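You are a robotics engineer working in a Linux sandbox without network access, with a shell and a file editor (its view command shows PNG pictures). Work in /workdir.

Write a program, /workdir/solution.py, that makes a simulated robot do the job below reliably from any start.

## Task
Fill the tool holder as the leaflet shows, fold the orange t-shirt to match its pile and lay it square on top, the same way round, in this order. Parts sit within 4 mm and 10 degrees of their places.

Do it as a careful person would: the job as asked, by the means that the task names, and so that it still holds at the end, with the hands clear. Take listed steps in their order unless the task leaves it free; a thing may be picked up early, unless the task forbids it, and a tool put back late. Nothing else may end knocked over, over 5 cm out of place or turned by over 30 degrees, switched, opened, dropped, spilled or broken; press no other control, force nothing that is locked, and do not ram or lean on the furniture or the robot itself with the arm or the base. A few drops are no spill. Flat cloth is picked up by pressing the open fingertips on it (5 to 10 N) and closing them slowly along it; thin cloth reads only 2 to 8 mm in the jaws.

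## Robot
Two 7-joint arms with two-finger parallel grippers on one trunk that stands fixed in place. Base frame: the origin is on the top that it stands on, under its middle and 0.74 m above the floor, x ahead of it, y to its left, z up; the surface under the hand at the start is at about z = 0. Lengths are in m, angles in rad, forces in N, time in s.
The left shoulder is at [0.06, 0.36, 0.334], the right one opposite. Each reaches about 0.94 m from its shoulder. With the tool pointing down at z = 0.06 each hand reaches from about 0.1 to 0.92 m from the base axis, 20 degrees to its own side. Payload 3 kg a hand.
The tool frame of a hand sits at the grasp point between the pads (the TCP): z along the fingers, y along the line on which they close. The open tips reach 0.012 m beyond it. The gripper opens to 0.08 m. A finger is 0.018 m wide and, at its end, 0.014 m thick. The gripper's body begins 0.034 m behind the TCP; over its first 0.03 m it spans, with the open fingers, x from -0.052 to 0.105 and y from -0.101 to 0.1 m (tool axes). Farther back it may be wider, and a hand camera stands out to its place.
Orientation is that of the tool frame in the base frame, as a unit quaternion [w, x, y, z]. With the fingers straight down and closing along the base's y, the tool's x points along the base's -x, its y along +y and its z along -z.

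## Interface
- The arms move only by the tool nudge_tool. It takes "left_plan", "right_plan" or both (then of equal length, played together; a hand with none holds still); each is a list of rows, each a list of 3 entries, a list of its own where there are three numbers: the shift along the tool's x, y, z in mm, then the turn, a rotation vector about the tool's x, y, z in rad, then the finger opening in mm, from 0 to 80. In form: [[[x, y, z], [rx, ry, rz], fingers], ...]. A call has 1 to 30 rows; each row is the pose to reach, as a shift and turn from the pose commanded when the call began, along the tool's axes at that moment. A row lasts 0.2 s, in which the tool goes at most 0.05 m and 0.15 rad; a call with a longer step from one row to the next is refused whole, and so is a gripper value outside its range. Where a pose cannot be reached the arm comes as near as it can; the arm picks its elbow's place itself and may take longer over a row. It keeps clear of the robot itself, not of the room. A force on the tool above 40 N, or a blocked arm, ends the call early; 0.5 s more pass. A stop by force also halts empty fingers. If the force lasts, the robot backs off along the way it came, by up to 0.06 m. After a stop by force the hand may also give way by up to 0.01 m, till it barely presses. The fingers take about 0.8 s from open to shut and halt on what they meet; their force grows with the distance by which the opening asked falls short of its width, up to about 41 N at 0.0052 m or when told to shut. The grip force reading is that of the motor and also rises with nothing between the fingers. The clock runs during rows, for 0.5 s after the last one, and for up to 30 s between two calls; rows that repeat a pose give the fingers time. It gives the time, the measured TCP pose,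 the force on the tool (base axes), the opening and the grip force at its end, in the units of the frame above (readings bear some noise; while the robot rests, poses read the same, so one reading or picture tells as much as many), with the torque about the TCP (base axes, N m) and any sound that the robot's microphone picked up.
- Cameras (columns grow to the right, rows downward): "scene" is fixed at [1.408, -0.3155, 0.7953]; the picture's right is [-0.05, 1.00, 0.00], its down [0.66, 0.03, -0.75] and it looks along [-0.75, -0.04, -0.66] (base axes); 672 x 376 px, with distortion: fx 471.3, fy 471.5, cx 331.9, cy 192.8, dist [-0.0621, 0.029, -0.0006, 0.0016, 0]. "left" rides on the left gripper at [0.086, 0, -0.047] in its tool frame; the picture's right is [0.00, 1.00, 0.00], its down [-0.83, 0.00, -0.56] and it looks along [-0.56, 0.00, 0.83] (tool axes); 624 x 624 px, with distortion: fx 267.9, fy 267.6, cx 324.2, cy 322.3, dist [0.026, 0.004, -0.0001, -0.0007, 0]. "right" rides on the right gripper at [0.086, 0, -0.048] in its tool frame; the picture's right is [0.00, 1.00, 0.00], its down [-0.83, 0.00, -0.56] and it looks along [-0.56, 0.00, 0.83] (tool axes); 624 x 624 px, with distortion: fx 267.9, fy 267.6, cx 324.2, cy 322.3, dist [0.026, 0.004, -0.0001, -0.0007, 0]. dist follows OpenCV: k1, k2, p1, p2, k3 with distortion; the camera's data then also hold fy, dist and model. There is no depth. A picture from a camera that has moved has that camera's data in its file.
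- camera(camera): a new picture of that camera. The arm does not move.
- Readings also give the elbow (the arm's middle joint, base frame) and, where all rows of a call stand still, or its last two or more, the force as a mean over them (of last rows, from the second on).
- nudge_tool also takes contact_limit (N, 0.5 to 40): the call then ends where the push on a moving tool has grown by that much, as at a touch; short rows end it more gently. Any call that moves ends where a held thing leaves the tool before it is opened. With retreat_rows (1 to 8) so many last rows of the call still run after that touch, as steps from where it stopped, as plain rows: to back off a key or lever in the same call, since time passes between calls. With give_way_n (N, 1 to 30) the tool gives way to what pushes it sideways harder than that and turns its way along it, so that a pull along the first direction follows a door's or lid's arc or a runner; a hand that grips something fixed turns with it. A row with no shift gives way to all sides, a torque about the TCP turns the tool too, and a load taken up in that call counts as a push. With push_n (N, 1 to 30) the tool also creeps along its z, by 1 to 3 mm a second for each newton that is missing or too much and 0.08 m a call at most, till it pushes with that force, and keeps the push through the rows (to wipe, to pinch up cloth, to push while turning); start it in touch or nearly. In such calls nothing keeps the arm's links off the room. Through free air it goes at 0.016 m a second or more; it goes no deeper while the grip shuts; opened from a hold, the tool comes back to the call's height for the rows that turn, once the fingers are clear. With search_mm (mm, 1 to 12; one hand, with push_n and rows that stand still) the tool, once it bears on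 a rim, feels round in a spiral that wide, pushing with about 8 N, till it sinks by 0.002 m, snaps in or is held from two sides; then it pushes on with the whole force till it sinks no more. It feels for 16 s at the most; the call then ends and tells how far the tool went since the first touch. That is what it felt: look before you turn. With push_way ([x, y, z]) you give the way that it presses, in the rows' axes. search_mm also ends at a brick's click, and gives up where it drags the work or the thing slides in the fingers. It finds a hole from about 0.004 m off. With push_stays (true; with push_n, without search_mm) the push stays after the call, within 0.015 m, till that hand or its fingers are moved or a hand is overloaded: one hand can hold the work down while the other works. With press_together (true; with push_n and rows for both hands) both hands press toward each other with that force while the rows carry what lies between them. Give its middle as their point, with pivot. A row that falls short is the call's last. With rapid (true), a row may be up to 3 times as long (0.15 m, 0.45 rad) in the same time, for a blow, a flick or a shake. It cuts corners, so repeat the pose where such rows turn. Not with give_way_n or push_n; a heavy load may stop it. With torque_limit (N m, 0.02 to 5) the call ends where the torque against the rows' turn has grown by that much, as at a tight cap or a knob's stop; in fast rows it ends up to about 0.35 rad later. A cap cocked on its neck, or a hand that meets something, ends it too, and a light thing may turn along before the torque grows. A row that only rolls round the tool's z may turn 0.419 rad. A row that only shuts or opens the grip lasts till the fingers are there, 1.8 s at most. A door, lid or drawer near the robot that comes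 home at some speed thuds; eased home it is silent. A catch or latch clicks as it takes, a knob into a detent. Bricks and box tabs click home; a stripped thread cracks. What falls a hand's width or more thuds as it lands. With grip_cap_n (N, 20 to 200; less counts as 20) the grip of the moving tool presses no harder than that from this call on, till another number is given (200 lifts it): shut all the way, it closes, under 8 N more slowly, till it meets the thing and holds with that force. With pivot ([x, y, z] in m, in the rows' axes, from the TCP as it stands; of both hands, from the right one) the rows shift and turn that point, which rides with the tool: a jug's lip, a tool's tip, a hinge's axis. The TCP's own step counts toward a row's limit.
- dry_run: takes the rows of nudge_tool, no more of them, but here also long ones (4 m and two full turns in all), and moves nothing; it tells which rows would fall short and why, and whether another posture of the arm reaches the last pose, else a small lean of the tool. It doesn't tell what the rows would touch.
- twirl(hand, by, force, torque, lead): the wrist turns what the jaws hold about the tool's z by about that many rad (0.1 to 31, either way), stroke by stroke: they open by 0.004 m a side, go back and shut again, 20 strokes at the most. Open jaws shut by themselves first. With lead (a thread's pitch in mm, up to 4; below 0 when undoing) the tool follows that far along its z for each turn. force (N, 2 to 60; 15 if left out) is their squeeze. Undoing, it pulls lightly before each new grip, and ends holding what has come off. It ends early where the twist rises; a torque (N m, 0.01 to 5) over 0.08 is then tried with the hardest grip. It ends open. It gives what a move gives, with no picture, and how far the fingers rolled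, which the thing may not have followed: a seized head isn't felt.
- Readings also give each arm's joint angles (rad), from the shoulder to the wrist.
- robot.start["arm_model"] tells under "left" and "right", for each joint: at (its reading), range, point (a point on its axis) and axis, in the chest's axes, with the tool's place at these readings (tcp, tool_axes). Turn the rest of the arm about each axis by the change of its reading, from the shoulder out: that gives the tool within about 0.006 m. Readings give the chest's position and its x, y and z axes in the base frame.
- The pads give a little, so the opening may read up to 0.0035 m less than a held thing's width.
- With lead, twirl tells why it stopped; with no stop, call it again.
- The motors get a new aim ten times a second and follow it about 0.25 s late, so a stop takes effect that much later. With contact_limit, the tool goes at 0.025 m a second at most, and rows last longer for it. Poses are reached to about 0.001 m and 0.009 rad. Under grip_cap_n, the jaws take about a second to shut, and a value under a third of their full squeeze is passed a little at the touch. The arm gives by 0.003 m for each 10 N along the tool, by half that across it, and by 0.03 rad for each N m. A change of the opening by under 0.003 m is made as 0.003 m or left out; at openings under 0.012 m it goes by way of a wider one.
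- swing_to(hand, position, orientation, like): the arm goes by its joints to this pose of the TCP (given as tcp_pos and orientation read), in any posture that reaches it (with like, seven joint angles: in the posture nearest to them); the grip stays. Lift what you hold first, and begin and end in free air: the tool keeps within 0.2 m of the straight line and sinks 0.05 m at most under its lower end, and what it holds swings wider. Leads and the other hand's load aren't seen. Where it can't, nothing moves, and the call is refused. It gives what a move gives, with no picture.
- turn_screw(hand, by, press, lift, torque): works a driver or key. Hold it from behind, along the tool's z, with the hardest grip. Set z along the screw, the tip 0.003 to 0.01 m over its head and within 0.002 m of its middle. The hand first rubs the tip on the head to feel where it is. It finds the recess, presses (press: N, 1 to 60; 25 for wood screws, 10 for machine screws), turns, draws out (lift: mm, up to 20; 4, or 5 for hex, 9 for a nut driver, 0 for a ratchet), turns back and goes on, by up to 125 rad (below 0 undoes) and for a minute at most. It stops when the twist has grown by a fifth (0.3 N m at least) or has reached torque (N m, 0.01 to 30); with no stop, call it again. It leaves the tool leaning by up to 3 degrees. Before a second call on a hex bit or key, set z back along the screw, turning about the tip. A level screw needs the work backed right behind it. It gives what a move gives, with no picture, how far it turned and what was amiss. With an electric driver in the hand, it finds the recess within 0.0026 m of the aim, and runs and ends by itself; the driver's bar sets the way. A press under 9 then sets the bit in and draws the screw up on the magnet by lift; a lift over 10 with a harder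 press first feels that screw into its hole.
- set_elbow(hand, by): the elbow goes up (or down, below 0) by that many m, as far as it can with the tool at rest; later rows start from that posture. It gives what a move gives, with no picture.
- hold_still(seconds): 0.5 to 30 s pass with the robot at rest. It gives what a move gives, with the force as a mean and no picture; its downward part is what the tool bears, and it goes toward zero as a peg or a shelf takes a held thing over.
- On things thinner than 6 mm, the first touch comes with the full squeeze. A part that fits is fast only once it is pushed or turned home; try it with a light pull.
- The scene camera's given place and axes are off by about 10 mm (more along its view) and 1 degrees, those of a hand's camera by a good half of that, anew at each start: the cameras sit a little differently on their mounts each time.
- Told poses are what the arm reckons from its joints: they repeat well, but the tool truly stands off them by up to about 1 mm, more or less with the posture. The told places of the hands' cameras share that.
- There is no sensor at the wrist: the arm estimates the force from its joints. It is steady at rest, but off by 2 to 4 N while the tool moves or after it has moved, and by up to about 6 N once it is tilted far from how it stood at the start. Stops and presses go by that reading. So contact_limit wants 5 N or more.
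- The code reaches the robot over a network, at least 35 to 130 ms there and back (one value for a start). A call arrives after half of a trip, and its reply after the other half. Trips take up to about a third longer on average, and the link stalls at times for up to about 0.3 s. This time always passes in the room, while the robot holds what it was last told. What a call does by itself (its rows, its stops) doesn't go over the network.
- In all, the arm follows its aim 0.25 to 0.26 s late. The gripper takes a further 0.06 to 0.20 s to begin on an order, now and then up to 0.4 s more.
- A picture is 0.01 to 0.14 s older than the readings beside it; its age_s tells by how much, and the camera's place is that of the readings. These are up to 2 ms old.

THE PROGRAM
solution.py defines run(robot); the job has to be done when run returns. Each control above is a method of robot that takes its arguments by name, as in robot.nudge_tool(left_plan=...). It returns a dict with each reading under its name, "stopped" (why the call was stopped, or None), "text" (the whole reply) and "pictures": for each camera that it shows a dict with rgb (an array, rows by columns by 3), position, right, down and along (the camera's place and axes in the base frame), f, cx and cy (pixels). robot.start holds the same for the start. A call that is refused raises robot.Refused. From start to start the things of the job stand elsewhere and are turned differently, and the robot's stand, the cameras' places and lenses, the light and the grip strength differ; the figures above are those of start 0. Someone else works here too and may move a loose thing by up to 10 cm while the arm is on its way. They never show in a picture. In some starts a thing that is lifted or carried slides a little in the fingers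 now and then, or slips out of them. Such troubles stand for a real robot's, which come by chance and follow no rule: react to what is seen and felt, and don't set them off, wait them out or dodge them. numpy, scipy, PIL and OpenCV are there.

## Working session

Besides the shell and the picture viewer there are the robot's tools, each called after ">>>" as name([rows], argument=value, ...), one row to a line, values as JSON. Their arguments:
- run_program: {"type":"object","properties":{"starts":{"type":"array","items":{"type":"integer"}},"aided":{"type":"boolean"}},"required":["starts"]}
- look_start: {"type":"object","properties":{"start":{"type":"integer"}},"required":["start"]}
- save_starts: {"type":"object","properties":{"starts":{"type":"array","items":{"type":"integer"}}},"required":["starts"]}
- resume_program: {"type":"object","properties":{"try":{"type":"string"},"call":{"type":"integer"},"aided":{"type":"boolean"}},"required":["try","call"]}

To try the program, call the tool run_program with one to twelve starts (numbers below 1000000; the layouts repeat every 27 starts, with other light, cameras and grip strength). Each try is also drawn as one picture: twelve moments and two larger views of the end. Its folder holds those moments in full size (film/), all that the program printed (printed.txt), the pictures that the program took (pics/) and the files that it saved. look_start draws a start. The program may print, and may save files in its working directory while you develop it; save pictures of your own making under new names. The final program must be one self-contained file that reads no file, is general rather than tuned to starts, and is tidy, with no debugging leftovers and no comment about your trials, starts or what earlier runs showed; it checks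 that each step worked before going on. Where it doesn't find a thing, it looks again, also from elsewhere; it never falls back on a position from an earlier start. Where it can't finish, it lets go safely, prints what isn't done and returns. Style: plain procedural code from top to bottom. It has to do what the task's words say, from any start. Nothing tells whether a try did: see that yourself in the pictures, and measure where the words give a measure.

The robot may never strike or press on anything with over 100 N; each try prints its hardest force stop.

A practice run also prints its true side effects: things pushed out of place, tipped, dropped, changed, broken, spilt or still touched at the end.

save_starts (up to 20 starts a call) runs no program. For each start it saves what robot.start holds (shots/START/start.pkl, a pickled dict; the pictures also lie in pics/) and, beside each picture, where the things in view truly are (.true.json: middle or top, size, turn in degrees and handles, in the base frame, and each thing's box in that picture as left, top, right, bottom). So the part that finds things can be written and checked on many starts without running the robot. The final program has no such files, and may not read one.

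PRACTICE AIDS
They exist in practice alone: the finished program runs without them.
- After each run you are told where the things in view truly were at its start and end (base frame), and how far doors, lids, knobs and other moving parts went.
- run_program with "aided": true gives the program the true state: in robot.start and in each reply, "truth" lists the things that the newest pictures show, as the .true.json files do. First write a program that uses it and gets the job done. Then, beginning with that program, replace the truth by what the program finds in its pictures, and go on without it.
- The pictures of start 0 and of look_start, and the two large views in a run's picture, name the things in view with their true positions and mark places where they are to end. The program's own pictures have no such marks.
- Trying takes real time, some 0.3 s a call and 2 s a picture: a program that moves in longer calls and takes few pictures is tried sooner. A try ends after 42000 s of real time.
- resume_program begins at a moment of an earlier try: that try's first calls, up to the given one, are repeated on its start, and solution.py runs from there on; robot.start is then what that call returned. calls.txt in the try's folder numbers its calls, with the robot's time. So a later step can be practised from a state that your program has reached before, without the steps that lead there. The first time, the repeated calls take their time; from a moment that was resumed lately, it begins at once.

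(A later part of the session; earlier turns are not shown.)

```bash
cd /workdir; cat src/c_find.py
```

```text
# ---------------------------------------------------------------- finding the holder

# The holder's frame has x from the row of holes toward the pockets and y from the crayons toward the flask.
BLOCK = np.array([0.0775, 0.110, 0.050])  # half width, half length, height
# Each tool in the leaflet's order: the middle of its hole, the hole's radius and the height of its floor.
SEATS = {'white crayon': (-0.0425, -0.0851, 0.0101, 0.008), 'black crayon': (-0.0425, -0.0381, 0.0101, 0.008),
         'plumb bob': (-0.0425, 0.015, 0.0147, 0.004), 'chalk flask': (-0.0425, 0.075, 0.0186, 0.008),
         'chalk reel': (0.0375, -0.0203, 0.027, 0.037), 'pocket tape': (0.0375, 0.070, 0.0266, 0.037)}
LOOKOUTS = [(0.68, -0.42, 0), (0.62, -0.2, 0), (0.72, -0.5, 135), (0.7, -0.3, 135), (0.5, -0.35, 45)]  # x, y, yaw


def on_holder(points, holder=None):
    x, y, yaw = KNOWN['holder'] if holder is None else holder
    return np.asarray(points) @ turn(UP, np.degrees(yaw)).T + [x, y, 0]


def holder_outline():
    """Points on the rims of the block and its holes, and the rims' directions there."""
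    corners = np.array([[-1, -1, 1], [1, -1, 1], [1, 1, 1], [-1, 1, 1]]) * BLOCK
    curves = [np.linspace(corners[k - 1], corners[k], 26)[1:-1] for k in range(4)]
    for name, (x, y, radius, _) in SEATS.items():
        rim = ring(radius, BLOCK[2]) + [x, y, 0]
        if name == 'chalk reel':
            curves += [np.linspace((x + side * 0.0257, y - 0.0084, BLOCK[2]), (x + side * 0.009, y - 0.0727, BLOCK[2]), 10)[1:-1]
                       for side in (-1, 1)]
            rim = rim[:11]
        curves.append(rim)
    tangents = np.vstack([np.gradient(curve, axis=0, edge_order=2) for curve in curves])
    return np.vstack(curves), tangents / np.linalg.norm(tangents, axis=1, keepdims=True)


def spot_holder(picture, middle, span, yaws):
    """The best match of a wooden block with a row of dark holes, as (score, (x, y, yaw))."""
    count = int(span / 0.002) + 75
    offsets = grid(*[np.arange(-count, count + 1) * 0.002] * 2)
    pixels = project(picture, at_height(offsets + middle[:2], BLOCK[2]))
    warm, _, light = sample(tones(picture['rgb']), pixels).transpose(2, 0, 1)
    free = sample(picture['free'], pixels)
    wood = np.clip(warm / 0.3, -1, 1) * free
    dark = np.clip((cv2.GaussianBlur(light, (0, 0), 7) - cv2.GaussianBlur(light, (0, 0), 1.5)) / 0.35, -1, 1) * free
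    matches = []
    for yaw in yaws:
        local = offsets[count - 75:count + 76, count - 75:count + 76] @ turn(UP, np.degrees(yaw))[:2, :2]
        outside = (abs(local) - BLOCK[:2]).max(2)
        rim = 1.0 * (abs(outside + 0.0075) < 0.0075) - (abs(outside - 0.0125) < 0.0075)
        holes = [np.linalg.norm(local - [x, y], axis=2) < 0.7 * radius for x, y, radius, _ in list(SEATS.values())[:4]]
        score = cv2.filter2D(wood, -1, rim / abs(rim).sum()) + cv2.filter2D(dark, -1, sum(k / k.sum() for k in holes) / 4)
        score = score[75:-75, 75:-75]
        matches.append((score.max(), np.r_[offsets[75:-75, 75:-75].reshape(-1, 2)[score.argmax()] + middle[:2], yaw]))
    return max(matches, key=lambda match: match[0])


def calibrate(pictures, holder):
    """Fits the camera's mount and the holder's pose to the holder's rims; also gives the share of them that fit."""
    play_in_mount = np.array([0.006, 0.006, 0.01, 0.01, 0.01, 0.01])
    seen = [project(picture, at_height(spot_holder(picture, holder, 0.04, holder[2] + np.radians([-4, -2, 0, 2, 4]))[1], BLOCK[2]))
            for picture in pictures]

    def middle_misses(x):
        return np.concatenate([project(mounted(picture, x), at_height(x[6:], BLOCK[2])) - pixel
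                               for picture, pixel in zip(pictures, seen)] + [3 * x[:6] / play_in_mount])

    def rim_misses(x):
        return np.concatenate([((project(mounted(picture, x), on_holder(points, x[6:])) - pixels) * normals).sum(1)[good]
                               for picture, (pixels, normals, good) in zip(pictures, edges)] + [0.3 * x[:6] / play_in_mount])

    points, tangents = holder_outline()
    x = np.r_[least_squares(middle_misses, np.r_[np.zeros(6), holder[:2]], x_scale=0.01).x, holder[2]]
    for reach in (12, 9, 6, 4, 3, 2):
        edges = [edges_near(mounted(picture, x), on_holder(points, x[6:]), on_holder(tangents, (0, 0, x[8])), reach)
                 for picture in pictures]
        fit = least_squares(rim_misses, x, loss='cauchy', f_scale=max(0.4, reach / 6), x_scale=0.01)
        x = fit.x
    return x[:6], x[6:], np.sum(abs(fit.fun) < 0.7) / len(pictures) / len(points)


def obstacles(without=None):
    """Points on all that the hands must keep off: the camera post, the holder, the leaflet behind it and the tools."""
    clouds = [np.vstack([ring(0.045 if z < 0.1 else 0.025, z, 8) for z in np.arange(0, 0.8, 0.03)]) + [0.007, -0.007, 0]]
    if 'holder' in KNOWN:
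        top = at_height(grid(np.linspace(-1, 1, 17), np.linspace(-1, 1, 23)).reshape(-1, 2), 1.0) * BLOCK
        y, z = grid(np.arange(-0.35, 0.24, 0.02), np.arange(0, 0.28, 0.02)).reshape(-1, 2).T
        clouds += [on_holder(top), on_holder(np.c_[-0.115 - 0.6 * z, y, z])]
    return np.vstack(clouds + [tool_points(name) @ axes.T + foot for name, (foot, axes) in PLACES.items() if name != without])


def find_holder(robot):
    """Finds the holder and, from several views of it, how the camera sits on the hand."""
    for x, y, yaw in LOOKOUTS:
        travel(robot, 'right', np.array([x, y, 0.25]), down(yaw), obstacles())
        pictures = [photo(robot)]
        score, holder = spot_holder(pictures[0], np.array([x, y]), 0.25, np.radians(np.arange(0, 360, 5)))
        if score < 0.6:
            continue
        KNOWN['holder'] = holder
        for side in (-90, 0, 90):
            travel(robot, 'right', at_height(holder, 0.16), down(np.degrees(holder[2]) + side), obstacles())
            pictures.append(photo(robot))
        mount, holder, share = calibrate(pictures, holder)
        if share > 0.5:
            KNOWN.update(mount=mount, holder=holder, bench=bench_tone(pictures[0]))
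            return
    raise RuntimeError('the holder was not found')


# ---------------------------------------------------------------- finding the tools

def lathed(corners, *profile):
    return np.array([ring(radius, z, corners) for radius, z in profile])


# Each tool as it stands in the holder: convex parts, given as stacks of rings, by their colours.
# The reel's x points to its round end.
CRAYON = lathed(6, (0.0101, 0), (0.0101, 0.096), (0.003, 0.112))
TEARDROP = np.vstack([np.roll(ring(0.026, 0, 24), 7, 0)[:15], [[-0.072, 0.008, 0], [-0.072, -0.008, 0]]])
PARTS = {'white crayon': {'grey': CRAYON}, 'black crayon': {'grey': CRAYON},
         'plumb bob': {'brass': lathed(6, (0.001, 0), (0.0146, 0.022), (0.0146, 0.0745), (0.009, 0.08)),
                       'grey': lathed(12, (0.0064, 0.08), (0.0064, 0.089))},
         'chalk flask': {'blue': lathed(20, (0.018, 0), (0.018, 0.0665), (0.0116, 0.077)),
                         'red': lathed(20, (0.0115, 0.077), (0.0115, 0.081), (0.003, 0.102))},
         'chalk reel': {'red': np.array([TEARDROP, TEARDROP + [0, 0, 0.0275]]), 'grey': lathed(20, (0.012, 0.0275), (0.012, 0.029))},
         'pocket tape': {'green': lathed(24, (0.026, 0), (0.026, 0.028)), 'grey': lathed(20, (0.0168, 0.0285), (0.0168, 0.03))}}
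RODS = ('white crayon', 'black crayon', 'plumb bob')
FLAT = ('chalk reel', 'pocket tape')


def body(name):
    return next(iter(PARTS[name].values())).reshape(-1, 3)


def tool_points(name):
    """Points spread over a tool's surface, in its own frame."""
    clouds = []
    for part in PARTS[name].values():
        rings = np.concatenate([part, part[-1:] * [0, 0, 1]])
        clouds += [np.linspace(a, b, 2 + int(abs(a - b).max() / 0.01)).reshape(-1, 3) for a, b in zip(rings, rings[1:])]
    cloud = np.vstack(clouds)
    return cloud[np.unique(np.round(cloud / 0.005), axis=0, return_index=True)[1]]


def is_lying(axes):
    return abs(axes[2, 2]) < 0.7


def resting(name, x, lying, z):
    """The pose of a tool that stands or lies at the height z with its middle and yaw given by x."""
    axes = turn(UP, np.degrees(x[2]))
    if lying:
        axes = axes @ np.array([[0, 0, 1], [0, -1, 0], [1, 0, 0]])
    middle = axes @ (body(name).min(0) + body(name).max(0)) / 2
    return np.array([x[0] - middle[0], x[1] - middle[1], z - 0.85 ** (name in RODS) * (body(name) @ axes[2]).min()]), axes


def evidence(name, picture, hues):
    """For each part of a tool, the row sums of a map: 1 where its colour shows, -1 where it plainly does not."""
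    maps = {}
    for colour in PARTS[name]:
        others = sum(hues[other] for other in PARTS[name] if other != colour) if not maps else 0
        against = np.clip(1 - hues[colour] - others, 0, 1) * (0.15 + 0.85 * hues['lit'])
        maps[colour] = np.cumsum((hues[colour] - against) * picture['free'], 1)
    return maps


def fit_to(name, picture, maps, foot, axes):
    """The evidence inside a tool's outline at this pose, and the outline's area."""
    return np.sum([cover(maps[colour], project(picture, part.reshape(-1, 3) @ axes.T + foot)) for colour, part in PARTS[name].items()], 0)


def best_fit(score, x, steps):
    simplex = np.vstack([x, x + np.diag(steps)])
    return minimize(lambda x: -score(x), x, method='Nelder-Mead', options={'initial_simplex': simplex, 'xatol': 2e-4, 'fatol': 1, 'maxfev': 250}).x


@cache
def wireframe(name):
    """Points along the edges of a tool's parts, the edges' directions and the normals of the faces on their two sides."""
    rows = []
    for part in PARTS[name].values():
        hull = ConvexHull(part.reshape(-1, 3))
        for face, k in np.ndindex(hull.neighbors.shape):
            a, b = hull.points[np.delete(hull.simplices[face], k)]
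            normals, length = hull.equations[[face, hull.neighbors[face, k]], :3], np.linalg.norm(b - a)
            if face < hull.neighbors[face, k] and normals[0] @ normals[1] < 0.999:
                rows += [(a + t * (b - a), (b - a) / length, *normals) for t in np.arange(0.5, 1 + length // 0.003) / (1 + length // 0.003)]
    return np.array(rows).transpose(1, 0, 2)


def edge_fit(name, picture, edges, poses):
    """For each of some nearby poses, how well the tool's outline and creases lie on the picture's edges; 1 is perfect."""
    points, tangents, *normals = wireframe(name)
    foot, axes = poses[len(poses) // 2]
    one, other = ((((picture['place'] - foot) @ axes - points) * normal).sum(1) > 0 for normal in normals)
    shown = (one != other) | (one & ((normals[0] * normals[1]).sum(1) < 0.93))
    points, tangents = points[shown], tangents[shown]
    along = (project(picture, (points + 1e-3 * tangents) @ axes.T + foot) - project(picture, points @ axes.T + foot)) @ [1, 1j]
    found = sample(edges, project(picture, np.array([points @ axes.T + foot for foot, axes in poses])))
    return -((found @ [1, -1j]) @ (along ** 2 / abs(along))).real / abs(along).sum()


def is_pale(picture, hues, foot, axes):
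    """Tells a white crayon that lies at this pose from a black one, in sun or shade."""
    line = foot + np.linspace(0.01, 0.09, 15)[:, None] * axes[:, 2]
    light = [sample(hues['light'], project(picture, line + side * axes[:, 1] + z * UP))[:, 0]
             for side, z in ((-0.006, 0.005), (0, 0.0085), (0.006, 0.005), (-0.022, -0.008), (0.022, -0.008))]
    return np.median(2 * np.median(light[:3], 0) - np.mean(light[3:], 0)) > -0.5


def candidates(name, picture, hues, lying, z):
    """Spots at the height z where a tool's colour gathers."""
    local = at_height(grid(np.arange(-0.2, 0.4, 0.003), np.arange(-0.33, 0.6, 0.003)), z + (0.01 if lying else 0.025))
    spots = on_holder(local)
    top = sample(hues[next(iter(PARTS[name]))] * picture['free'], project(picture, spots))
    blobs = cv2.GaussianBlur(top, (0, 0), 5) - cv2.GaussianBlur(top, (0, 0), 15)
    over_holder = (abs(local[..., :2]) < BLOCK[:2]).all(2)
    peaks = (blobs == cv2.dilate(blobs, np.ones((9, 9)))) & (blobs > 0.04) & (over_holder == (z > 0))
    peaks &= (local[..., 0] > -0.12) | (local[..., 1] > 0.25)
    return spots[peaks][np.argsort(-blobs[peaks])[:12]]


def match_near(name, picture, hues, maps, place_of, leeway):
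    """The pose place_of(x), x within the leeway, that fits best by edges and colours, and its likeness; 1 is perfect."""
    def likeness(x):
        total, area = fit_to(name, picture, maps, *place_of(x))
        return 0.7 * edge_fit(name, picture, hues['edges'], [place_of(x)])[0] + 0.3 * total / area

    near = np.array(list(product(*[np.linspace(-1, 1, count) for count in (17, 11, 7)]))) * leeway
    fits = edge_fit(name, picture, hues['edges'], [place_of(x) for x in near])
    x = best_fit(likeness, max(near[np.argsort(-fits)[:12]], key=likeness), np.array(leeway) / 8)
    return likeness(x), place_of(x)


def matches_at(name, picture, hues, maps, spot, lying, z):
    """The poses near a spot in which a tool shows best, one for each way round, as (likeness, (foot, axes))."""
    def coverage(x):
        return fit_to(name, picture, maps, *resting(name, x, lying, z))[0]

    matches = []
    for yaws in np.linspace(0, 2 * np.pi, 25)[:-1].reshape(2, -1) if lying or name == 'chalk reel' else [[0]]:
        rough = best_fit(coverage, max((np.r_[spot[:2], yaw] for yaw in yaws), key=coverage), [0.008, 0.008, 0.15])
        frame = turn(UP, np.degrees(rough[2]))
        score, place = match_near(name, picture, hues, maps, lambda x: resting(name, rough + frame @ x, lying, z), [0.009, 0.005, 0.06])
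        if 'crayon' not in name or is_pale(picture, hues, *place) == (name == 'white crayon'):
            matches.append((score - 0.1 * (z > 0) - 0.1 * (lying and name not in RODS), place))
    return matches


def spot_tool(name, picture, hues):
    """The pose in which a loose tool shows best in the picture, or None."""
    maps, matches = evidence(name, picture, hues), [(0.6 if 'crayon' in name else 0.3, None)]
    for lying, z in product([True] if name in RODS else [False, True] if name == 'chalk flask' else [False], (0, BLOCK[2])):
        for spot in candidates(name, picture, hues, lying, z):
            matches += matches_at(name, picture, hues, maps, spot, lying, z)
    return max(matches, key=lambda match: match[0])[1]


def spot_tools(picture):
    """Notes where the loose tools are that the picture shows."""
    hues = colours(picture)
    found = {name: spot_tool(name, picture, hues) for name in SEATS if name not in DONE}
    PLACES.update({name: place for name, place in found.items() if place is not None})


def seat_of(name):
    x, y, _, floor = SEATS[name]
    return on_holder([x, y, floor]), turn(UP, np.degrees(KNOWN['holder'][2]) + 90)


def shows_in_seat(name, picture):
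    """Tells whether a tool's colours fill its outline where it is to stand out of the holder."""
    (foot, axes), hues = seat_of(name), colours(picture)
    outline = project(picture, np.maximum(tool_points(name) @ axes.T + foot, [-np.inf, -np.inf, BLOCK[2]]))
    total, area = cover(np.cumsum(np.max([hues[colour] for colour in PARTS[name]], 0) * picture['free'], 1), outline)
    print('  in seat', name, round(total / area, 2))
    return total / area > 0.33


def look_again(name, picture, foot, axes):
    """A tool's pose from close by, or None where it is not within a few mm of the pose expected."""
    ahead = np.cross(pose('right')[1][:, 1], UP)
    middle = foot + axes @ body(name).mean(0)

    def place_of(x):
        spin = turn(UP, np.degrees(x[2]) * (is_lying(axes) or name == 'chalk reel'))
        return middle + x[0] * ahead + x[1] * np.cross(UP, ahead) + spin @ (foot - middle), spin @ axes

    hues = colours(picture)
    score, place = match_near(name, picture, hues, evidence(name, picture, hues), place_of, [0.012, 0.006, 0.06])
    return place if score > 0.4 and np.linalg.norm(place[0] - foot) < 0.012 else None
```

```bash
cd /workdir; cat src/d_tools.py; cat tmp/dev_head.py tmp/dev_tools.py
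```

```text
# ---------------------------------------------------------------- seating the tools

def opening_for(name):
    return 2300 * SEATS[name][2] + 7


def grips(name, lying):
    """Ways to hold a tool: their costs, and the hand's places and axes in the tool's own frame.

    Those that cost 1 or more only serve to shift the tool on the bench.
    """
    if lying:
        spots = {'plumb bob': (0.069, 0.064, 0.04), 'chalk flask': (0.058, 0.035, 0.015)}.get(name, (0.076, 0.084, 0.05, 0.02))
        leans = (24, 18, 12) if name == 'plumb bob' else (18, 12, 6)
        ways = [((leans[0] - lean) / 40 + 0.1 * k, along, 0, down(180, lean)) for k, along in enumerate(spots[:2]) for lean in leans]
        ways += [(1 - lean / 200 + abs(slant) / 50, along, 0, down(yaw + slant, lean))
                 for along in spots for yaw in (0, 180) for slant in (0, -15, 15) for lean in (0, -20, -40)]
    elif name == 'chalk flask':
        ways = [(abs(lean + 50) / 100, 0, 0.06, down(0, lean)) for lean in (-40, -50, -65)]
    elif name == 'chalk reel':
        ways = [(abs(lean) / 80 + (abs(slant) / 20) ** 2, 0, 0.029, down(yaw + slant, lean))
                for yaw in (0, 180) for slant in (0, -7, 7, -14, 14, -28, 28, -40, 40) for lean in (0, 10, -10, -20, -30, -45)]
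    else:
        ways = [(abs(lean) / 80, 0, 0.029, down(0, lean)) for lean in (0, -10, -25, -40)]
    foot, axes = resting(name, np.zeros(3), lying, 0)
    places = [at_height(foot + along * axes[:, 2], max(z, lowest_point(hand, opening_for(name)) + 0.0012)) for _, along, z, hand in ways]
    return np.array([way[0] for way in ways]), (places - foot) @ axes, axes.T @ np.array([way[3] for way in ways])


def easiest(name, holds, foot, axes, spins, lifts=(0,), opening=None):
    """For each hold, the best way to have the hand on the tool at a pose that may be spun about the vertical and lifted.

    Gives the costs, the tool's poses and the arm's postures; a cost over 2 means that there is no way.
    """
    cloud, count, opening = obstacles(name), len(holds[0]), opening_for(name) if opening is None else opening
    spun = np.array([turn(UP, spin) @ axes for spin in spins])
    places = foot + np.einsum('sij,hj->hsi', spun, holds[0]).reshape(-1, 3)
    hands = (spun @ holds[1][:, None]).reshape(-1, 3, 3)
    heights = np.r_[lifts, max(lifts) + np.array([0.015, 0.035, 0.06])]
    rooms = np.array([hand_room(places + z * UP, hands, opening, cloud) for z in heights])
    rooms = np.minimum.accumulate(rooms[::-1])[::-1][:len(lifts)]
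    costs = np.interp(rooms, [-0.02, 0, 0.003, 0.008, 0.025], [12, 2, 0.6, 0.15, 0]) + 35 * np.array(lifts)[:, None]
    lift, cost, q = np.take(lifts, costs.argmin(0)), costs.min(0), np.zeros((len(places), 7))
    clear = cost < 2
    if clear.any():
        q[clear], effort = postures('right', (places + lift[:, None] * UP)[clear], hands[clear], cloud)
        cost[clear] += effort
    best = cost.reshape(count, -1).argmin(1)
    index = np.arange(count) * len(spins) + best
    return cost[index], [(foot + z * UP, frame) for z, frame in zip(lift[index], spun[best])], q[index]


def ways_to_seat(name, holds):
    floor = SEATS[name][3]
    return easiest(name, holds, *seat_of(name), [0] if name == 'chalk reel' else range(0, 360, 8),
                   np.arange(0.001, min(0.026, BLOCK[2] - floor - 0.005), 0.002))


def ways_to_shift(name, holds, lying):
    """The best ways to put the tool down in easy reach, on the clearest spot before the holder."""
    yaw = KNOWN['holder'][2] + (not lying) * np.pi / 2
    spots = [resting(name, np.r_[on_holder([x, y, 0])[:2], yaw], lying, 0) for x in (0.15, 0.18) for y in np.arange(0.16, -0.1, -0.03)]
    cloud = obstacles(name)
    rooms = [np.linalg.norm((tool_points(name) @ axes.T + foot)[::5, None] - cloud, axis=2).min() for foot, axes in spots]
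    return easiest(name, holds, *spots[np.minimum(rooms, 0.045).argmax()], (0, -15, 15) if lying or name == 'chalk reel' else range(0, 360, 15))


def plan_pick(name, tried):
    """The hold, the tool's pose and the arm's posture for picking a tool up, and whether it can then be seated; or None."""
    foot, axes = PLACES[name]
    lying = is_lying(axes)
    costs, *holds = grips(name, lying)
    picks, poses, q = easiest(name, holds, foot, axes, [0] if lying or name == 'chalk reel' else range(0, 360, 12))
    for direct in (True, False) if foot[2] < 0.02 else (False,):
        usable = np.flatnonzero((picks < 2) & ((costs < 1) | (not direct)))
        if len(usable):
            some = [hold[usable] for hold in holds]
            puts = (ways_to_seat(name, some) if direct else ways_to_shift(name, some, lying))[0]
            puts += [0.3 * tried.count(k) * (1 + tried.count(k)) for k in usable]
            if puts.min() < 1.6:
                tried.append(usable[np.argmin(costs[usable] + picks[usable] + puts + 9 * (puts >= 1.6))])
                return (holds[0][tried[-1]], holds[1][tried[-1]]), poses[tried[-1]], q[tried[-1]], direct
    return None


def hand_on(hold, foot, axes):
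    return foot + axes @ hold[0], axes @ hold[1]


def settle(robot, place, axes):
    """Moves the right hand to a pose and takes out what is left over."""
    for _ in range(3):
        if not move(robot, 'right', place, axes, step=0.015):
            return False
        if np.linalg.norm(pose('right')[0] - place) < 6e-4 and angle_between(pose('right')[1], axes) < 0.4:
            break
    return True


def holding(name):
    return abs(NOW['right_width'] - 2 * SEATS[name][2] + 0.002) < 0.008


def let_go(robot, name):
    set_fingers(robot, 'right', min(1000 * NOW['right_width'] + 5, opening_for(name)))
    set_fingers(robot, 'right', opening_for(name))
    rise(robot, 'right', pose('right')[0][2] + 0.07)


def pick_up(robot, name, hold, foot, axes, q):
    """Takes a tool with about the hold planned. Gives the hold that it has, or None where it came up empty."""
    place, hand = hand_on(hold, foot, axes)
    if not travel(robot, 'right', place + 0.06 * UP, hand, obstacles(), q):
        return None
    set_fingers(robot, 'right', opening_for(name))
    seen = look_again(name, photo(robot), foot, axes) if foot[2] < 0.02 else (foot, axes)
    if seen is None:
        return None
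    place, hand = hand_on(hold, *seen)
    move(robot, 'right', place + 0.045 * UP, hand)
    if move(robot, 'right', place + 0.001 * UP, hand, step=0.005, contact_limit=8) and settle(robot, place, hand):
        set_fingers(robot, 'right', 0)
        hold = (pose('right')[0] - seen[0]) @ seen[1], seen[1].T @ pose('right')[1]
        if holding(name) and move(robot, 'right', place + 0.03 * UP, step=0.015):
            return hold
    let_go(robot, name)
    return None


def carry(robot, name, hold, foot, axes, q):
    """Carries the held tool to a pose in free air."""
    place, hand = hand_on(hold, foot, axes)
    load = (tool_points(name) - hold[0]) @ hold[1]
    return travel(robot, 'right', place, hand, obstacles(name), q, load) and settle(robot, place, hand) and holding(name)


def lower_into_hole(robot, place, hand, rim):
    """Lowers the held tool to a place and feels for the hole where the rim stops it; rim is the hand's height then."""
    for _ in range(2):
        if pose('right')[0][2] > place[2] + 0.002 + 0.1 * (rim - place[2]):
            move(robot, 'right', place, hand, step=0.005, contact_limit=6)
    if pose('right')[0][2] > rim - 0.0035:
        play(robot, {'right': [(*pose('right'), 0)] * 3}, push_n=6, push_way=(-UP @ hand).tolist(), search_mm=7)
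    return pose('right')[0][2] < rim - 0.0035


def lower_reel(robot, hold, foot, axes):
    """Sets the reel's round end in, holds it against the pocket's end and sways the tail until that goes in too."""
    place, hand = hand_on(hold, at_height(foot, BLOCK[2] - 0.006) - 0.0005 * axes[:, 0], axes)
    if not lower_into_hole(robot, place, hand, place[2] + 0.006):
        return False
    start = foot + pose('right')[0] - hand_on(hold, foot, axes)[0] + 0.0005 * axes[:, 0]
    heights = np.linspace(start[2], min(start[2], foot[2] + 0.001), 18)
    sways = 2.2 * np.sin(np.arange(18) * np.pi / 4) * ramp(np.arange(18), 16, 8)
    return play(robot, {'right': [(*hand_on(hold, at_height(start, z) + 0.0017 * axes[:, 0], turn(UP, sway) @ axes), 0)
                                  for z, sway in zip(heights, sways)]})


def insert(robot, name, hold):
    """Carries the held tool to its seat and lowers it. Tells whether it went in."""
    (cost,), ((foot, axes),), (q,) = ways_to_seat(name, [np.array([part]) for part in hold])
    foot = at_height(foot, max(foot[2] - 0.005, SEATS[name][3] + 0.001))
    place, hand = hand_on(hold, foot, axes)
    print('  put', round(cost, 2), 'z', foot[2].round(3), 'heading', round(heading(np.cross(hand[:, 1], UP))))
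    if not carry(robot, name, hold, at_height(foot, BLOCK[2] + 0.01), axes, q):
        return False
    if name == 'chalk reel':
        return lower_reel(robot, hold, foot, axes)
    return lower_into_hole(robot, place, hand, place[2] + BLOCK[2] - foot[2])


def set_aside(robot, name, hold, lying):
    """Sets the held tool down on a clear spot of the bench, from where it is easier to take."""
    _, ((foot, axes),), (q,) = ways_to_shift(name, [np.array([part]) for part in hold], lying)
    print('  aside')
    rise(robot, 'right', pose('right')[0][2] + 0.02)
    carry(robot, name, hold, foot + 0.015 * UP, axes, q)
    if holding(name):
        move(robot, 'right', at_height(pose('right')[0], hand_on(hold, foot, axes)[0][2]), step=0.005, contact_limit=6)


def touch(robot, name, point, leans):
    """Brings the shut fingertips down on a point until they feel something. Gives how far above the point that was."""
    hands = np.array([down(0, lean) for lean in leans])
    offsets = np.array([lowest_point(hand, 0) * UP for hand in hands])
    costs, poses, q = easiest(name, (offsets, hands), point, np.eye(3), range(0, 360, 15), opening=0)
    k = np.argmin(costs + np.abs(leans) / 100)
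    place, hand = hand_on((offsets[k], hands[k]), *poses[k])
    set_fingers(robot, 'right', 0)
    if costs[k] > 4 or not travel(robot, 'right', place + 0.025 * UP, hand, obstacles(), q[k]):
        raise RuntimeError(f'the {name} is out of reach')
    move(robot, 'right', place - 0.008 * UP, hand, step=0.003, contact_limit=5)
    return pose('right')[0][2] - place[2]


def lies_flush(robot, name):
    """Feels with the fingertips whether a flat tool lies on its pocket's floor."""
    foot, axes = seat_of(name)
    height = touch(robot, name, foot + axes @ ([-0.045, 0, 0.032] if name == 'chalk reel' else [0, 0, 0.03]), [0, -20])
    print('  touch', round(1000 * height, 1), NOW['right_contact_force'])
    rise(robot, 'right', pose('right')[0][2] + 0.06)
    return height < 0.0035


def drag_clear(robot, name):
    """Draws a tool that the fingers cannot get round a little way toward the free bench, by pressing on it."""
    foot, axes = PLACES[name]
    points, cloud = tool_points(name) @ axes.T + foot, obstacles(name)
    if np.ptp(points[:, 2]) > 0.05:
        raise RuntimeError(f'there is no way to take the {name}')
    top, cloud = at_height(points.mean(0), points[:, 2].max()), cloud[cloud[:, 2] < 0.06]
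    ways = ring(0.045, 0, 16)
    rooms = np.array([[np.linalg.norm((points[::3, None] + part * way - cloud)[..., :2], axis=2).min() for way in ways] for part in (0.4, 1)])
    costs = np.linalg.norm(top + ways - on_holder([0.16, 0.08, top[2]]), axis=1) - 4 * np.minimum(rooms, [[0.01], [0.025]]).sum(0)
    print('  drag', np.round(ways[costs.argmin()], 3))
    touch(robot, name, top, [0, -20, -40, -55])
    move(robot, 'right', pose('right')[0] + ways[costs.argmin()], step=0.005)
    rise(robot, 'right', pose('right')[0][2] + 0.06)


def straighten(robot, name):
    """Sets a tool that stands on its point upright in its hole, with two pinches crosswise."""
    foot, axes = seat_of(name)
    hold = 0.074 * UP, down(0)
    for spins in ((45, 225), (135, 315)):
        (cost,), (seat,), (q,) = easiest(name, [np.array([part]) for part in hold], foot, axes, spins)
        place, hand = hand_on(hold, *seat)
        print('  straighten', round(cost, 2))
        if travel(robot, 'right', place + 0.06 * UP, hand, obstacles(), q):
            set_fingers(robot, 'right', opening_for(name) + 8)
            if move(robot, 'right', place, hand, step=0.005, contact_limit=8):
                play(robot, {'right': [(place, hand, 0), (place + 0.003 * UP, hand, 0), (place + 0.003 * UP, hand, 0), (place, hand, 0)]})
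            let_go(robot, name)


def look_round(robot, name, inserted=False):
    """Looks for a tool, in its seat if it was put there, from one place after another; notes the loose ones too."""
    PLACES.pop(name, None)
    set_fingers(robot, 'right', 80)
    for x, y, yaw in LOOKOUTS:
        travel(robot, 'right', np.array([x, y, 0.25]), down(yaw), obstacles())
        picture = photo(robot)
        if inserted and shows_in_seat(name, picture):
            PLACES[name] = seat_of(name)
            DONE.append(name)
        spot_tools(picture)
        if name in PLACES:
            return
    raise RuntimeError(f'the {name} was not found')


def try_seating(robot, name, hold, place, q, direct):
    """Picks a tool up as planned and puts it in its seat, or else aside. Tells whether it went in."""
    hold = pick_up(robot, name, hold, *place, q)
    if hold is None:
        return False
    inserted = direct and insert(robot, name, hold)
    print('  lowered', inserted, NOW['right_tcp_pos'][2], NOW['right_contact_force'])
    if not inserted and holding(name):
        set_aside(robot, name, hold, is_lying(place[1]))
    let_go(robot, name)
    if inserted:
        PLACES[name] = seat_of(name)
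    return inserted


def seat_tool(robot, name):
    tried = []
    if name not in PLACES:
        look_round(robot, name)
    for _ in range(10):
        plan = plan_pick(name, tried)
        if plan is None:
            drag_clear(robot, name)
        inserted = plan is not None and try_seating(robot, name, *plan)
        if inserted and name == 'plumb bob':
            straighten(robot, name)
        if inserted and name in FLAT and not lies_flush(robot, name):
            continue
        look_round(robot, name, inserted)
        if name in DONE:
            return
    raise RuntimeError(f'the {name} would not go into its seat')


import pickle, builtins, sys
LOG = []
def print(*a): builtins.print(*a, file=open('log.txt', 'a'))
def _wrap(robot):
    class R:
        start, Refused = robot.start, robot.Refused
        def __getattr__(self, k):
            f = getattr(robot, k)
            def g(**kw):
                r = f(**kw)
                if k == 'camera':
                    NOW['truth'] = r.get('truth', [])
                else:
                    r.pop('truth', None)
                    if r['stopped']: print('   stop', r['clock'], k, {a: b for a, b in kw.items() if 'plan' not in a and k != 'swing_to'}, r['stopped'][:75], np.round(r['right_tcp_pos'], 3))
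                    extra = [l for l in r['text'].split('\n') if any(w in l for w in ('sound', 'heard', 'went', 'short', 'thud', 'click', 'reach'))]
                    if extra: print('   text', r['clock'], [e[:160] for e in extra])
                return r
            return g
    return R()

_photo = photo
def photo(robot, *a):
    p = _photo(robot, *a); f = sys._getframe(1)
    keep = {k: f.f_locals[k] for k in ('name', 'hold', 'inserted') if k in f.f_locals}
    tag = f.f_code.co_name
    pickle.dump(dict(picture={k: v for k, v in p.items() if k != 'free'}, now={k: v for k, v in NOW.items() if k != 'pictures'}, known=KNOWN, places=PLACES, done=DONE, tag=tag, **keep), open('%02d_%s.pkl' % (len(LOG), tag), 'wb')); LOG.append(tag)
    t = next((t for t in NOW.get('truth', []) if t['name'] == keep.get('name')), None)
    print('  ', len(LOG) - 1, tag, keep.get('name'), NOW['clock'], t and (t['centre'], 'yaw', t['yaw'], 'tilt', t['tilt'], 'foot', t['foot_top_z'][0]))
    return p

def _init(robot):
    NOW.update(robot.start); GRIP.update({h: 1000 * NOW[h + '_width'] for h in HANDS})
    if 'arm_model' in robot.start: KNOWN.update(arms=robot.start['arm_model'], mount=np.zeros(6))
    return _wrap(robot)

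def run(robot):
    robot = _init(robot)
    move(robot, 'left', np.array([0.45, 0.3, 0.3]))
    try:
        find_holder(robot)
        for name in SEATS:
            seat_tool(robot, name); print(name, 'DONE', NOW['clock'])
    except RuntimeError as e:
        print('FAILED', e)
```

```bash
cd /workdir; cat tmp/lib1.py | head -120; for r in 007 008 009; do echo ==== $r; n=$(wc -l < tmp/lib1.py); tail -n 60 runs/${r}_start2/solution.py | awk '/^def (grab|pinch|run|fold)/{p=1} p'; done
```

```text
import numpy as np, cv2, pickle
from scipy.spatial.transform import Rotation as Rot

S = {'grip': {'left': 80., 'right': 80.}, 'n': 0}
EU = np.array([1, 1, 0]) / 2 ** .5
EV = np.array([-1, 1, 0]) / 2 ** .5
UP = np.array([0, 0, 1.])

def B(u, v, z=0.):
    return u * EU + v * EV + z * UP

def note(r):
    S['r'] = r
    return r

def pose(hand):
    r = S['r']
    w, x, y, z = r[hand + '_orientation']
    return np.array(r[hand + '_tcp_pos'], float), Rot.from_quat([x, y, z, w]).as_matrix()

def rot(axis, deg):
    a = np.asarray(axis, float)
    return Rot.from_rotvec(a / np.linalg.norm(a) * np.radians(deg)).as_matrix()

def down(yaw, pitch=0.0):
    """yaw deg: direction in which the camera looks (0 = +x); pitch>0 swings the fingers forward."""
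    return rot(UP, yaw) @ rot([0, 1, 0], -pitch) @ np.diag([-1., 1, -1])

def swing(robot, hand, p, R, like=None):
    x, y, z, w = Rot.from_matrix(R).as_quat()
    kw = {} if like is None else {'like': [float(v) for v in like]}
    return note(robot.swing_to(hand=hand, position=[float(v) for v in p], orientation=[float(w), float(x), float(y), float(z)], **kw))

def rows(hand, path):
    p0, R0 = pose(hand)
    return [[(R0.T @ (p - p0) * 1000).tolist(), Rot.from_matrix(R0.T @ R).as_rotvec().tolist(), float(w)] for p, R, w in path]

def play(robot, paths, **opts):
    n = len(next(iter(paths.values())))
    for i in range(0, n, 30):
        r = note(robot.nudge_tool(**{h + '_plan': rows(h, p[i:i + 30]) for h, p in paths.items()}, **opts))
        for h, p in paths.items():
            S['grip'][h] = p[i:i + 30][-1][2]
        if r['stopped']:
            print('  stopped:', r['stopped'])
            break
    else:
        for h, p in paths.items():
            e = np.linalg.norm(pose(h)[0] - p[-1][0]); a = Rot.from_matrix(pose(h)[1].T @ p[-1][1]).magnitude()
            if (e > 0.004 or a > 0.04) and 'push_n' not in opts:
                print('  short', h, round(e, 4), round(a, 3), [l for l in r['text'].split('\n') if 'short' in l], r[h + '_joint angles'])
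    return r

def route(ways, step=0.03, turn=0.11):
    """ways: {hand: [(p, R or None, width or None), ...]}, equally long."""
    last = {h: (*pose(h), S['grip'][h]) for h in ways}
    paths = {h: [] for h in ways}
    for k in range(len(next(iter(ways.values())))):
        goal, n = {}, 1
        for h in ways:
            g = list(ways[h][k]) + [None] * (3 - len(ways[h][k]))
            goal[h] = [last[h][i] if g[i] is None else g[i] for i in range(3)]
            n = max(n, np.ceil(np.linalg.norm(goal[h][0] - last[h][0]) / step), np.ceil(Rot.from_matrix(last[h][1].T @ goal[h][1]).magnitude() / turn))
        for h in ways:
            (p0, R0, w0), (p1, R1, w1) = last[h], goal[h]
            rv = Rot.from_matrix(R0.T @ R1).as_rotvec()
            for t in np.arange(1, n + 1) / n:
                paths[h].append((p0 + t * (p1 - p0), R0 @ Rot.from_rotvec(t * rv).as_matrix(), w1))
            last[h] = goal[h]
    return paths

def go(robot, ways, step=0.03, turn=0.11, **opts):
    return play(robot, route(ways, step, turn), **opts)

def snap(robot, cam, name):
    r = robot.camera(camera=cam); S["r"]["truth"] = r.get("truth", [])
    pickle.dump(r, open('%02d_%s_%s.pkl' % (S['n'], name, cam), 'wb')); S['n'] += 1
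    return r['pictures'][cam]

def show(tag, hands=('left', 'right')):
    r = S['r']
    for h in hands:
        p = pose(h)[0]
        print(tag, h, 'uvz', np.round([p @ EU, p @ EV, p[2]], 4), 'F', r[h + '_contact_force'], 'w', r[h + '_width'], 'g', r[h + '_gripper_force'], 'q', r[h + '_joint angles'])

def shirt_truth():
    for t in S['r'].get('truth', []):
        if t['name'] == 'orange t-shirt':
            f = lambda p: np.round([np.dot(p, EU), np.dot(p, EV), p[2]], 3).tolist()
            print('  truth', f(t['centre']), 'own', [f(c) for c in t['own_corners']], 'neck', f(t['neck']), {k: v for k, v in t.items() if k not in ('name', 'centre', 'own_corners', 'neck', 'corners')})
            return t

def pinch(robot, hands, force=7, rate=4):
    for h in hands:
        p, R = pose(h)
        go(robot, {h: [(p - UP * 0.03,)]}, step=0.003, contact_limit=5)
        show('touch', [h])
        p, R = pose(h)
        w = S['grip'][h]
        ws = [w] * 4 + list(np.arange(w - rate, 3, -rate)) + [0] * 4
        play(robot, {h: [(p, R, x) for x in ws]}, push_n=force, push_way=(R.T @ -UP).tolist())
        show('pinch', [h])

H2 = ('left', 'right')

def grab(robot, spots, w=32, z=0.0125, hover=0.03, keep=1.0):
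    """spots: {hand: (edge point, outward unit vector, R, bite)}; inner finger stays (keep=1)."""
    ways = {h: [(e - o * (bite - w / 2000) + UP * hover, R, w)] for h, (e, o, R, bite) in spots.items()}
    go(robot, ways, step=0.045, turn=0.14)
    paths = {}
    for h, (e, o, R, bite) in spots.items():
        c = e - o * (bite - w / 2000)
        zz = z[h] if isinstance(z, dict) else z
        paths[h] = [(c + UP * (zz + dz), R, w) for dz in (0.008, 0.003, 0, 0)]
        paths[h] += [(c - o * keep * (w - x) / 2000 + UP * zz, R, x) for x in list(np.arange(w - 5, 3, -5)) + [0, 0, 0]]
    play(robot, paths)
    show('grab', list(spots))

def dry(robot, paths):
    r = robot.dry_run(**{h + '_plan': rows(h, p) for h, p in paths.items()})
==== 007
def pinch(robot, hands, force=7, rate=4):
    for h in hands:
        p, R = pose(h)
        go(robot, {h: [(p - UP * 0.03,)]}, step=0.003, contact_limit=5)
        show('touch', [h])
        p, R = pose(h)
        w = S['grip'][h]
        ws = [w] * 4 + list(np.arange(w - rate, 3, -rate)) + [0] * 4
        play(robot, {h: [(p, R, x) for x in ws]}, push_n=force, push_way=(R.T @ -UP).tolist())
        show('pinch', [h])

def run(robot):
    note(robot.start)
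    vc = -0.43
    RL = down(45); RR = down(45, -25)
    go(robot, {'left': [(B(0.405, -0.256, 0.1), RL, 40), (B(0.405, -0.256, 0.03),)]})
    go(robot, {'right': [(B(0.2, -0.45, 0.2), RR, 40), (B(0.1, -0.25, 0.08),), (B(0.052, -0.172, 0.05),), (B(0.052, -0.172, 0.03),)]})
    show('above')
    pinch(robot, ['left', 'right'])
    snap(robot, 'left', 'pinch'); snap(robot, 'right', 'pinch')
    go(robot, {h: [(pose(h)[0] + UP * 0.04 - EV * 0.01,)] for h in ('left', 'right')}, step=0.01)
    show('lift')
    snap(robot, 'left', 'lift'); snap(robot, 'right', 'lift'); snap(robot, 'scene', 'lift')
    shirt_truth()
==== 008
def pinch(robot, hands, force=7, rate=4):
    for h in hands:
        p, R = pose(h)
        go(robot, {h: [(p - UP * 0.03,)]}, step=0.003, contact_limit=5)
        show('touch', [h])
        p, R = pose(h)
        w = S['grip'][h]
        ws = [w] * 4 + list(np.arange(w - rate, 3, -rate)) + [0] * 4
        play(robot, {h: [(p, R, x) for x in ws]}, push_n=force, push_way=(R.T @ -UP).tolist())
        show('pinch', [h])

def run(robot):
    note(robot.start)
    S['grip'] = {'left': 0, 'right': 0}
    vf = -0.412 + 0.1075
    paths = {}
    for h, d in (('left', 0.048), ('right', 0.132)):
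        p, R = pose(h)
        u = p @ EU
        a0 = np.arctan2(p[2] - 0.014, p @ EV - vf)
        paths[h] = [(B(u, vf + d * np.cos(a), 0.024 + 0.75 * d * np.sin(a)), R, 0) for a in np.linspace(a0, np.pi, 14)[1:]]
    play(robot, {h: p[:6] for h, p in paths.items()})
    show('mid'); snap(robot, 'scene', 'mid'); shirt_truth()
    play(robot, {h: p[6:] for h, p in paths.items()})
    show('end'); snap(robot, 'scene', 'end'); snap(robot, 'left', 'end');  shirt_truth()
    play(robot, {h: [(pose(h)[0] + UP * z - EV * y, pose(h)[1], w) for z, y, w in ((0, 0, 15), (0, 0.003, 30), (0.003, 0.008, 40), (0.01, 0.012, 40), (0.03, 0.015, 40), (0.06, 0.015, 40))] for h in paths})
    go(robot, {'left': [(B(0.38, -0.3, 0.3), down(-45, -10))], 'right': [(B(0.15, -0.48, 0.3), down(0, -34))]}, step=0.045, turn=0.14)
    snap(robot, 'scene', 'done'); snap(robot, 'left', 'top'); snap(robot, 'right', 'top'); shirt_truth()
==== 009
def pinch(robot, hands, force=7, rate=4):
    for h in hands:
        p, R = pose(h)
        go(robot, {h: [(p - UP * 0.03,)]}, step=0.003, contact_limit=5)
        show('touch', [h])
        p, R = pose(h)
        w = S['grip'][h]
        ws = [w] * 4 + list(np.arange(w - rate, 3, -rate)) + [0] * 4
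        play(robot, {h: [(p, R, x) for x in ws]}, push_n=force, push_way=(R.T @ -UP).tolist())
        show('pinch', [h])

H2 = ('left', 'right')

def grab(robot, spots, w=32, z=0.0125, hover=0.03, keep=1.0):
    """spots: {hand: (edge point, outward unit vector, R, bite)}; inner finger stays (keep=1)."""
    ways = {h: [(e - o * (bite - w / 2000) + UP * hover, R, w)] for h, (e, o, R, bite) in spots.items()}
    go(robot, ways, step=0.045, turn=0.14)
    paths = {}
    for h, (e, o, R, bite) in spots.items():
        c = e - o * (bite - w / 2000)
        zz = z[h] if isinstance(z, dict) else z
        paths[h] = [(c + UP * (zz + dz), R, w) for dz in (0.008, 0.003, 0, 0)]
        paths[h] += [(c - o * keep * (w - x) / 2000 + UP * zz, R, x) for x in list(np.arange(w - 5, 3, -5)) + [0, 0, 0]]
    play(robot, paths)
    show('grab', list(spots))

def run(robot):
    note(robot.start)
    S['grip'] = {'left': 0, 'right': 0}
    P = {h: pose(h) for h in H2}
    def at(h, dv, z): return B(P[h][0] @ EU, P[h][0] @ EV + dv, z)
    Z = {'left': 0.0165, 'right': 0.0185}
    go(robot, {h: [(at(h, 0, Z[h]),)] for h in H2}, step=0.004)
    show('pressed')
    go(robot, {h: [(at(h, 0.07, Z[h]),)] for h in H2}, step=0.012)
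    show('slid'); snap(robot, 'scene', 'slid'); shirt_truth()
    play(robot, {h: [(at(h, 0.07 - y, Z[h] + z), P[h][1], w) for z, y, w in ((0.008, 0, 0), (0.008, 0, 15), (0.008, 0.008, 25), (0.008, 0.02, 25), (0.008, 0.035, 25), (0.01, 0.05, 25), (0.03, 0.06, 40), (0.06, 0.06, 40))] for h in H2})
    go(robot, {'left': [(B(0.38, -0.4, 0.25), down(0, -10))], 'right': [(B(0.15, -0.48, 0.25), down(0, -34))]}, step=0.045, turn=0.14)
    snap(robot, 'right', 'top'); t = shirt_truth()
    c = np.array(t['own_corners']); c[:, 2] = 0
    vc = np.dot(t['neck'], EV)
    hem = c[1] - EU * 0.015; tip = c[2] + EU * 0.016 + EV * 0.004
    go(robot, {'left': [(hem + UP * 0.08, down(45))], 'right': [(tip + UP * 0.08, down(45, -10))]}, step=0.045, turn=0.14)
    grab(robot, {'left': (hem, -EV, down(45), 0.024), 'right': (tip, -EV, down(45, -10), 0.024)}, z={'left': 0.0125, 'right': 0.0135})
    snap(robot, 'left', 'pinch'); snap(robot, 'right', 'pinch'); shirt_truth()
    vf = vc - 0.105
    paths = {}
    for h in H2:
        p, R = pose(h)
        u = p @ EU; d = vf - p @ EV
        paths[h] = [(B(u, vf - d * np.cos(a), 0.024 + 0.75 * d * np.sin(a)), R if h == 'left' else down(45, -10 - 20 * min(1, a / 2)), 0) for a in np.linspace(0, np.pi, 14)]
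        e, R, _ = paths[h][-1]
        paths[h] += [(e + EV * y + UP * z, R, w) for z, y, w in ((0, 0, 0), (0.002, 0, 15), (0.002, 0.008, 25), (0.002, 0.02, 25), (0.002, 0.035, 25), (0.004, 0.05, 25), (0.03, 0.06, 40), (0.06, 0.06, 40))]
    play(robot, paths)
    show('folded')
    go(robot, {'left': [(B(0.38, -0.25, 0.3), down(-45, -10))], 'right': [(B(0.15, -0.48, 0.3), down(0, -34))]}, step=0.045, turn=0.14)
    snap(robot, 'scene', 'done'); snap(robot, 'left', 'top'); snap(robot, 'right', 'top'); shirt_truth()
```

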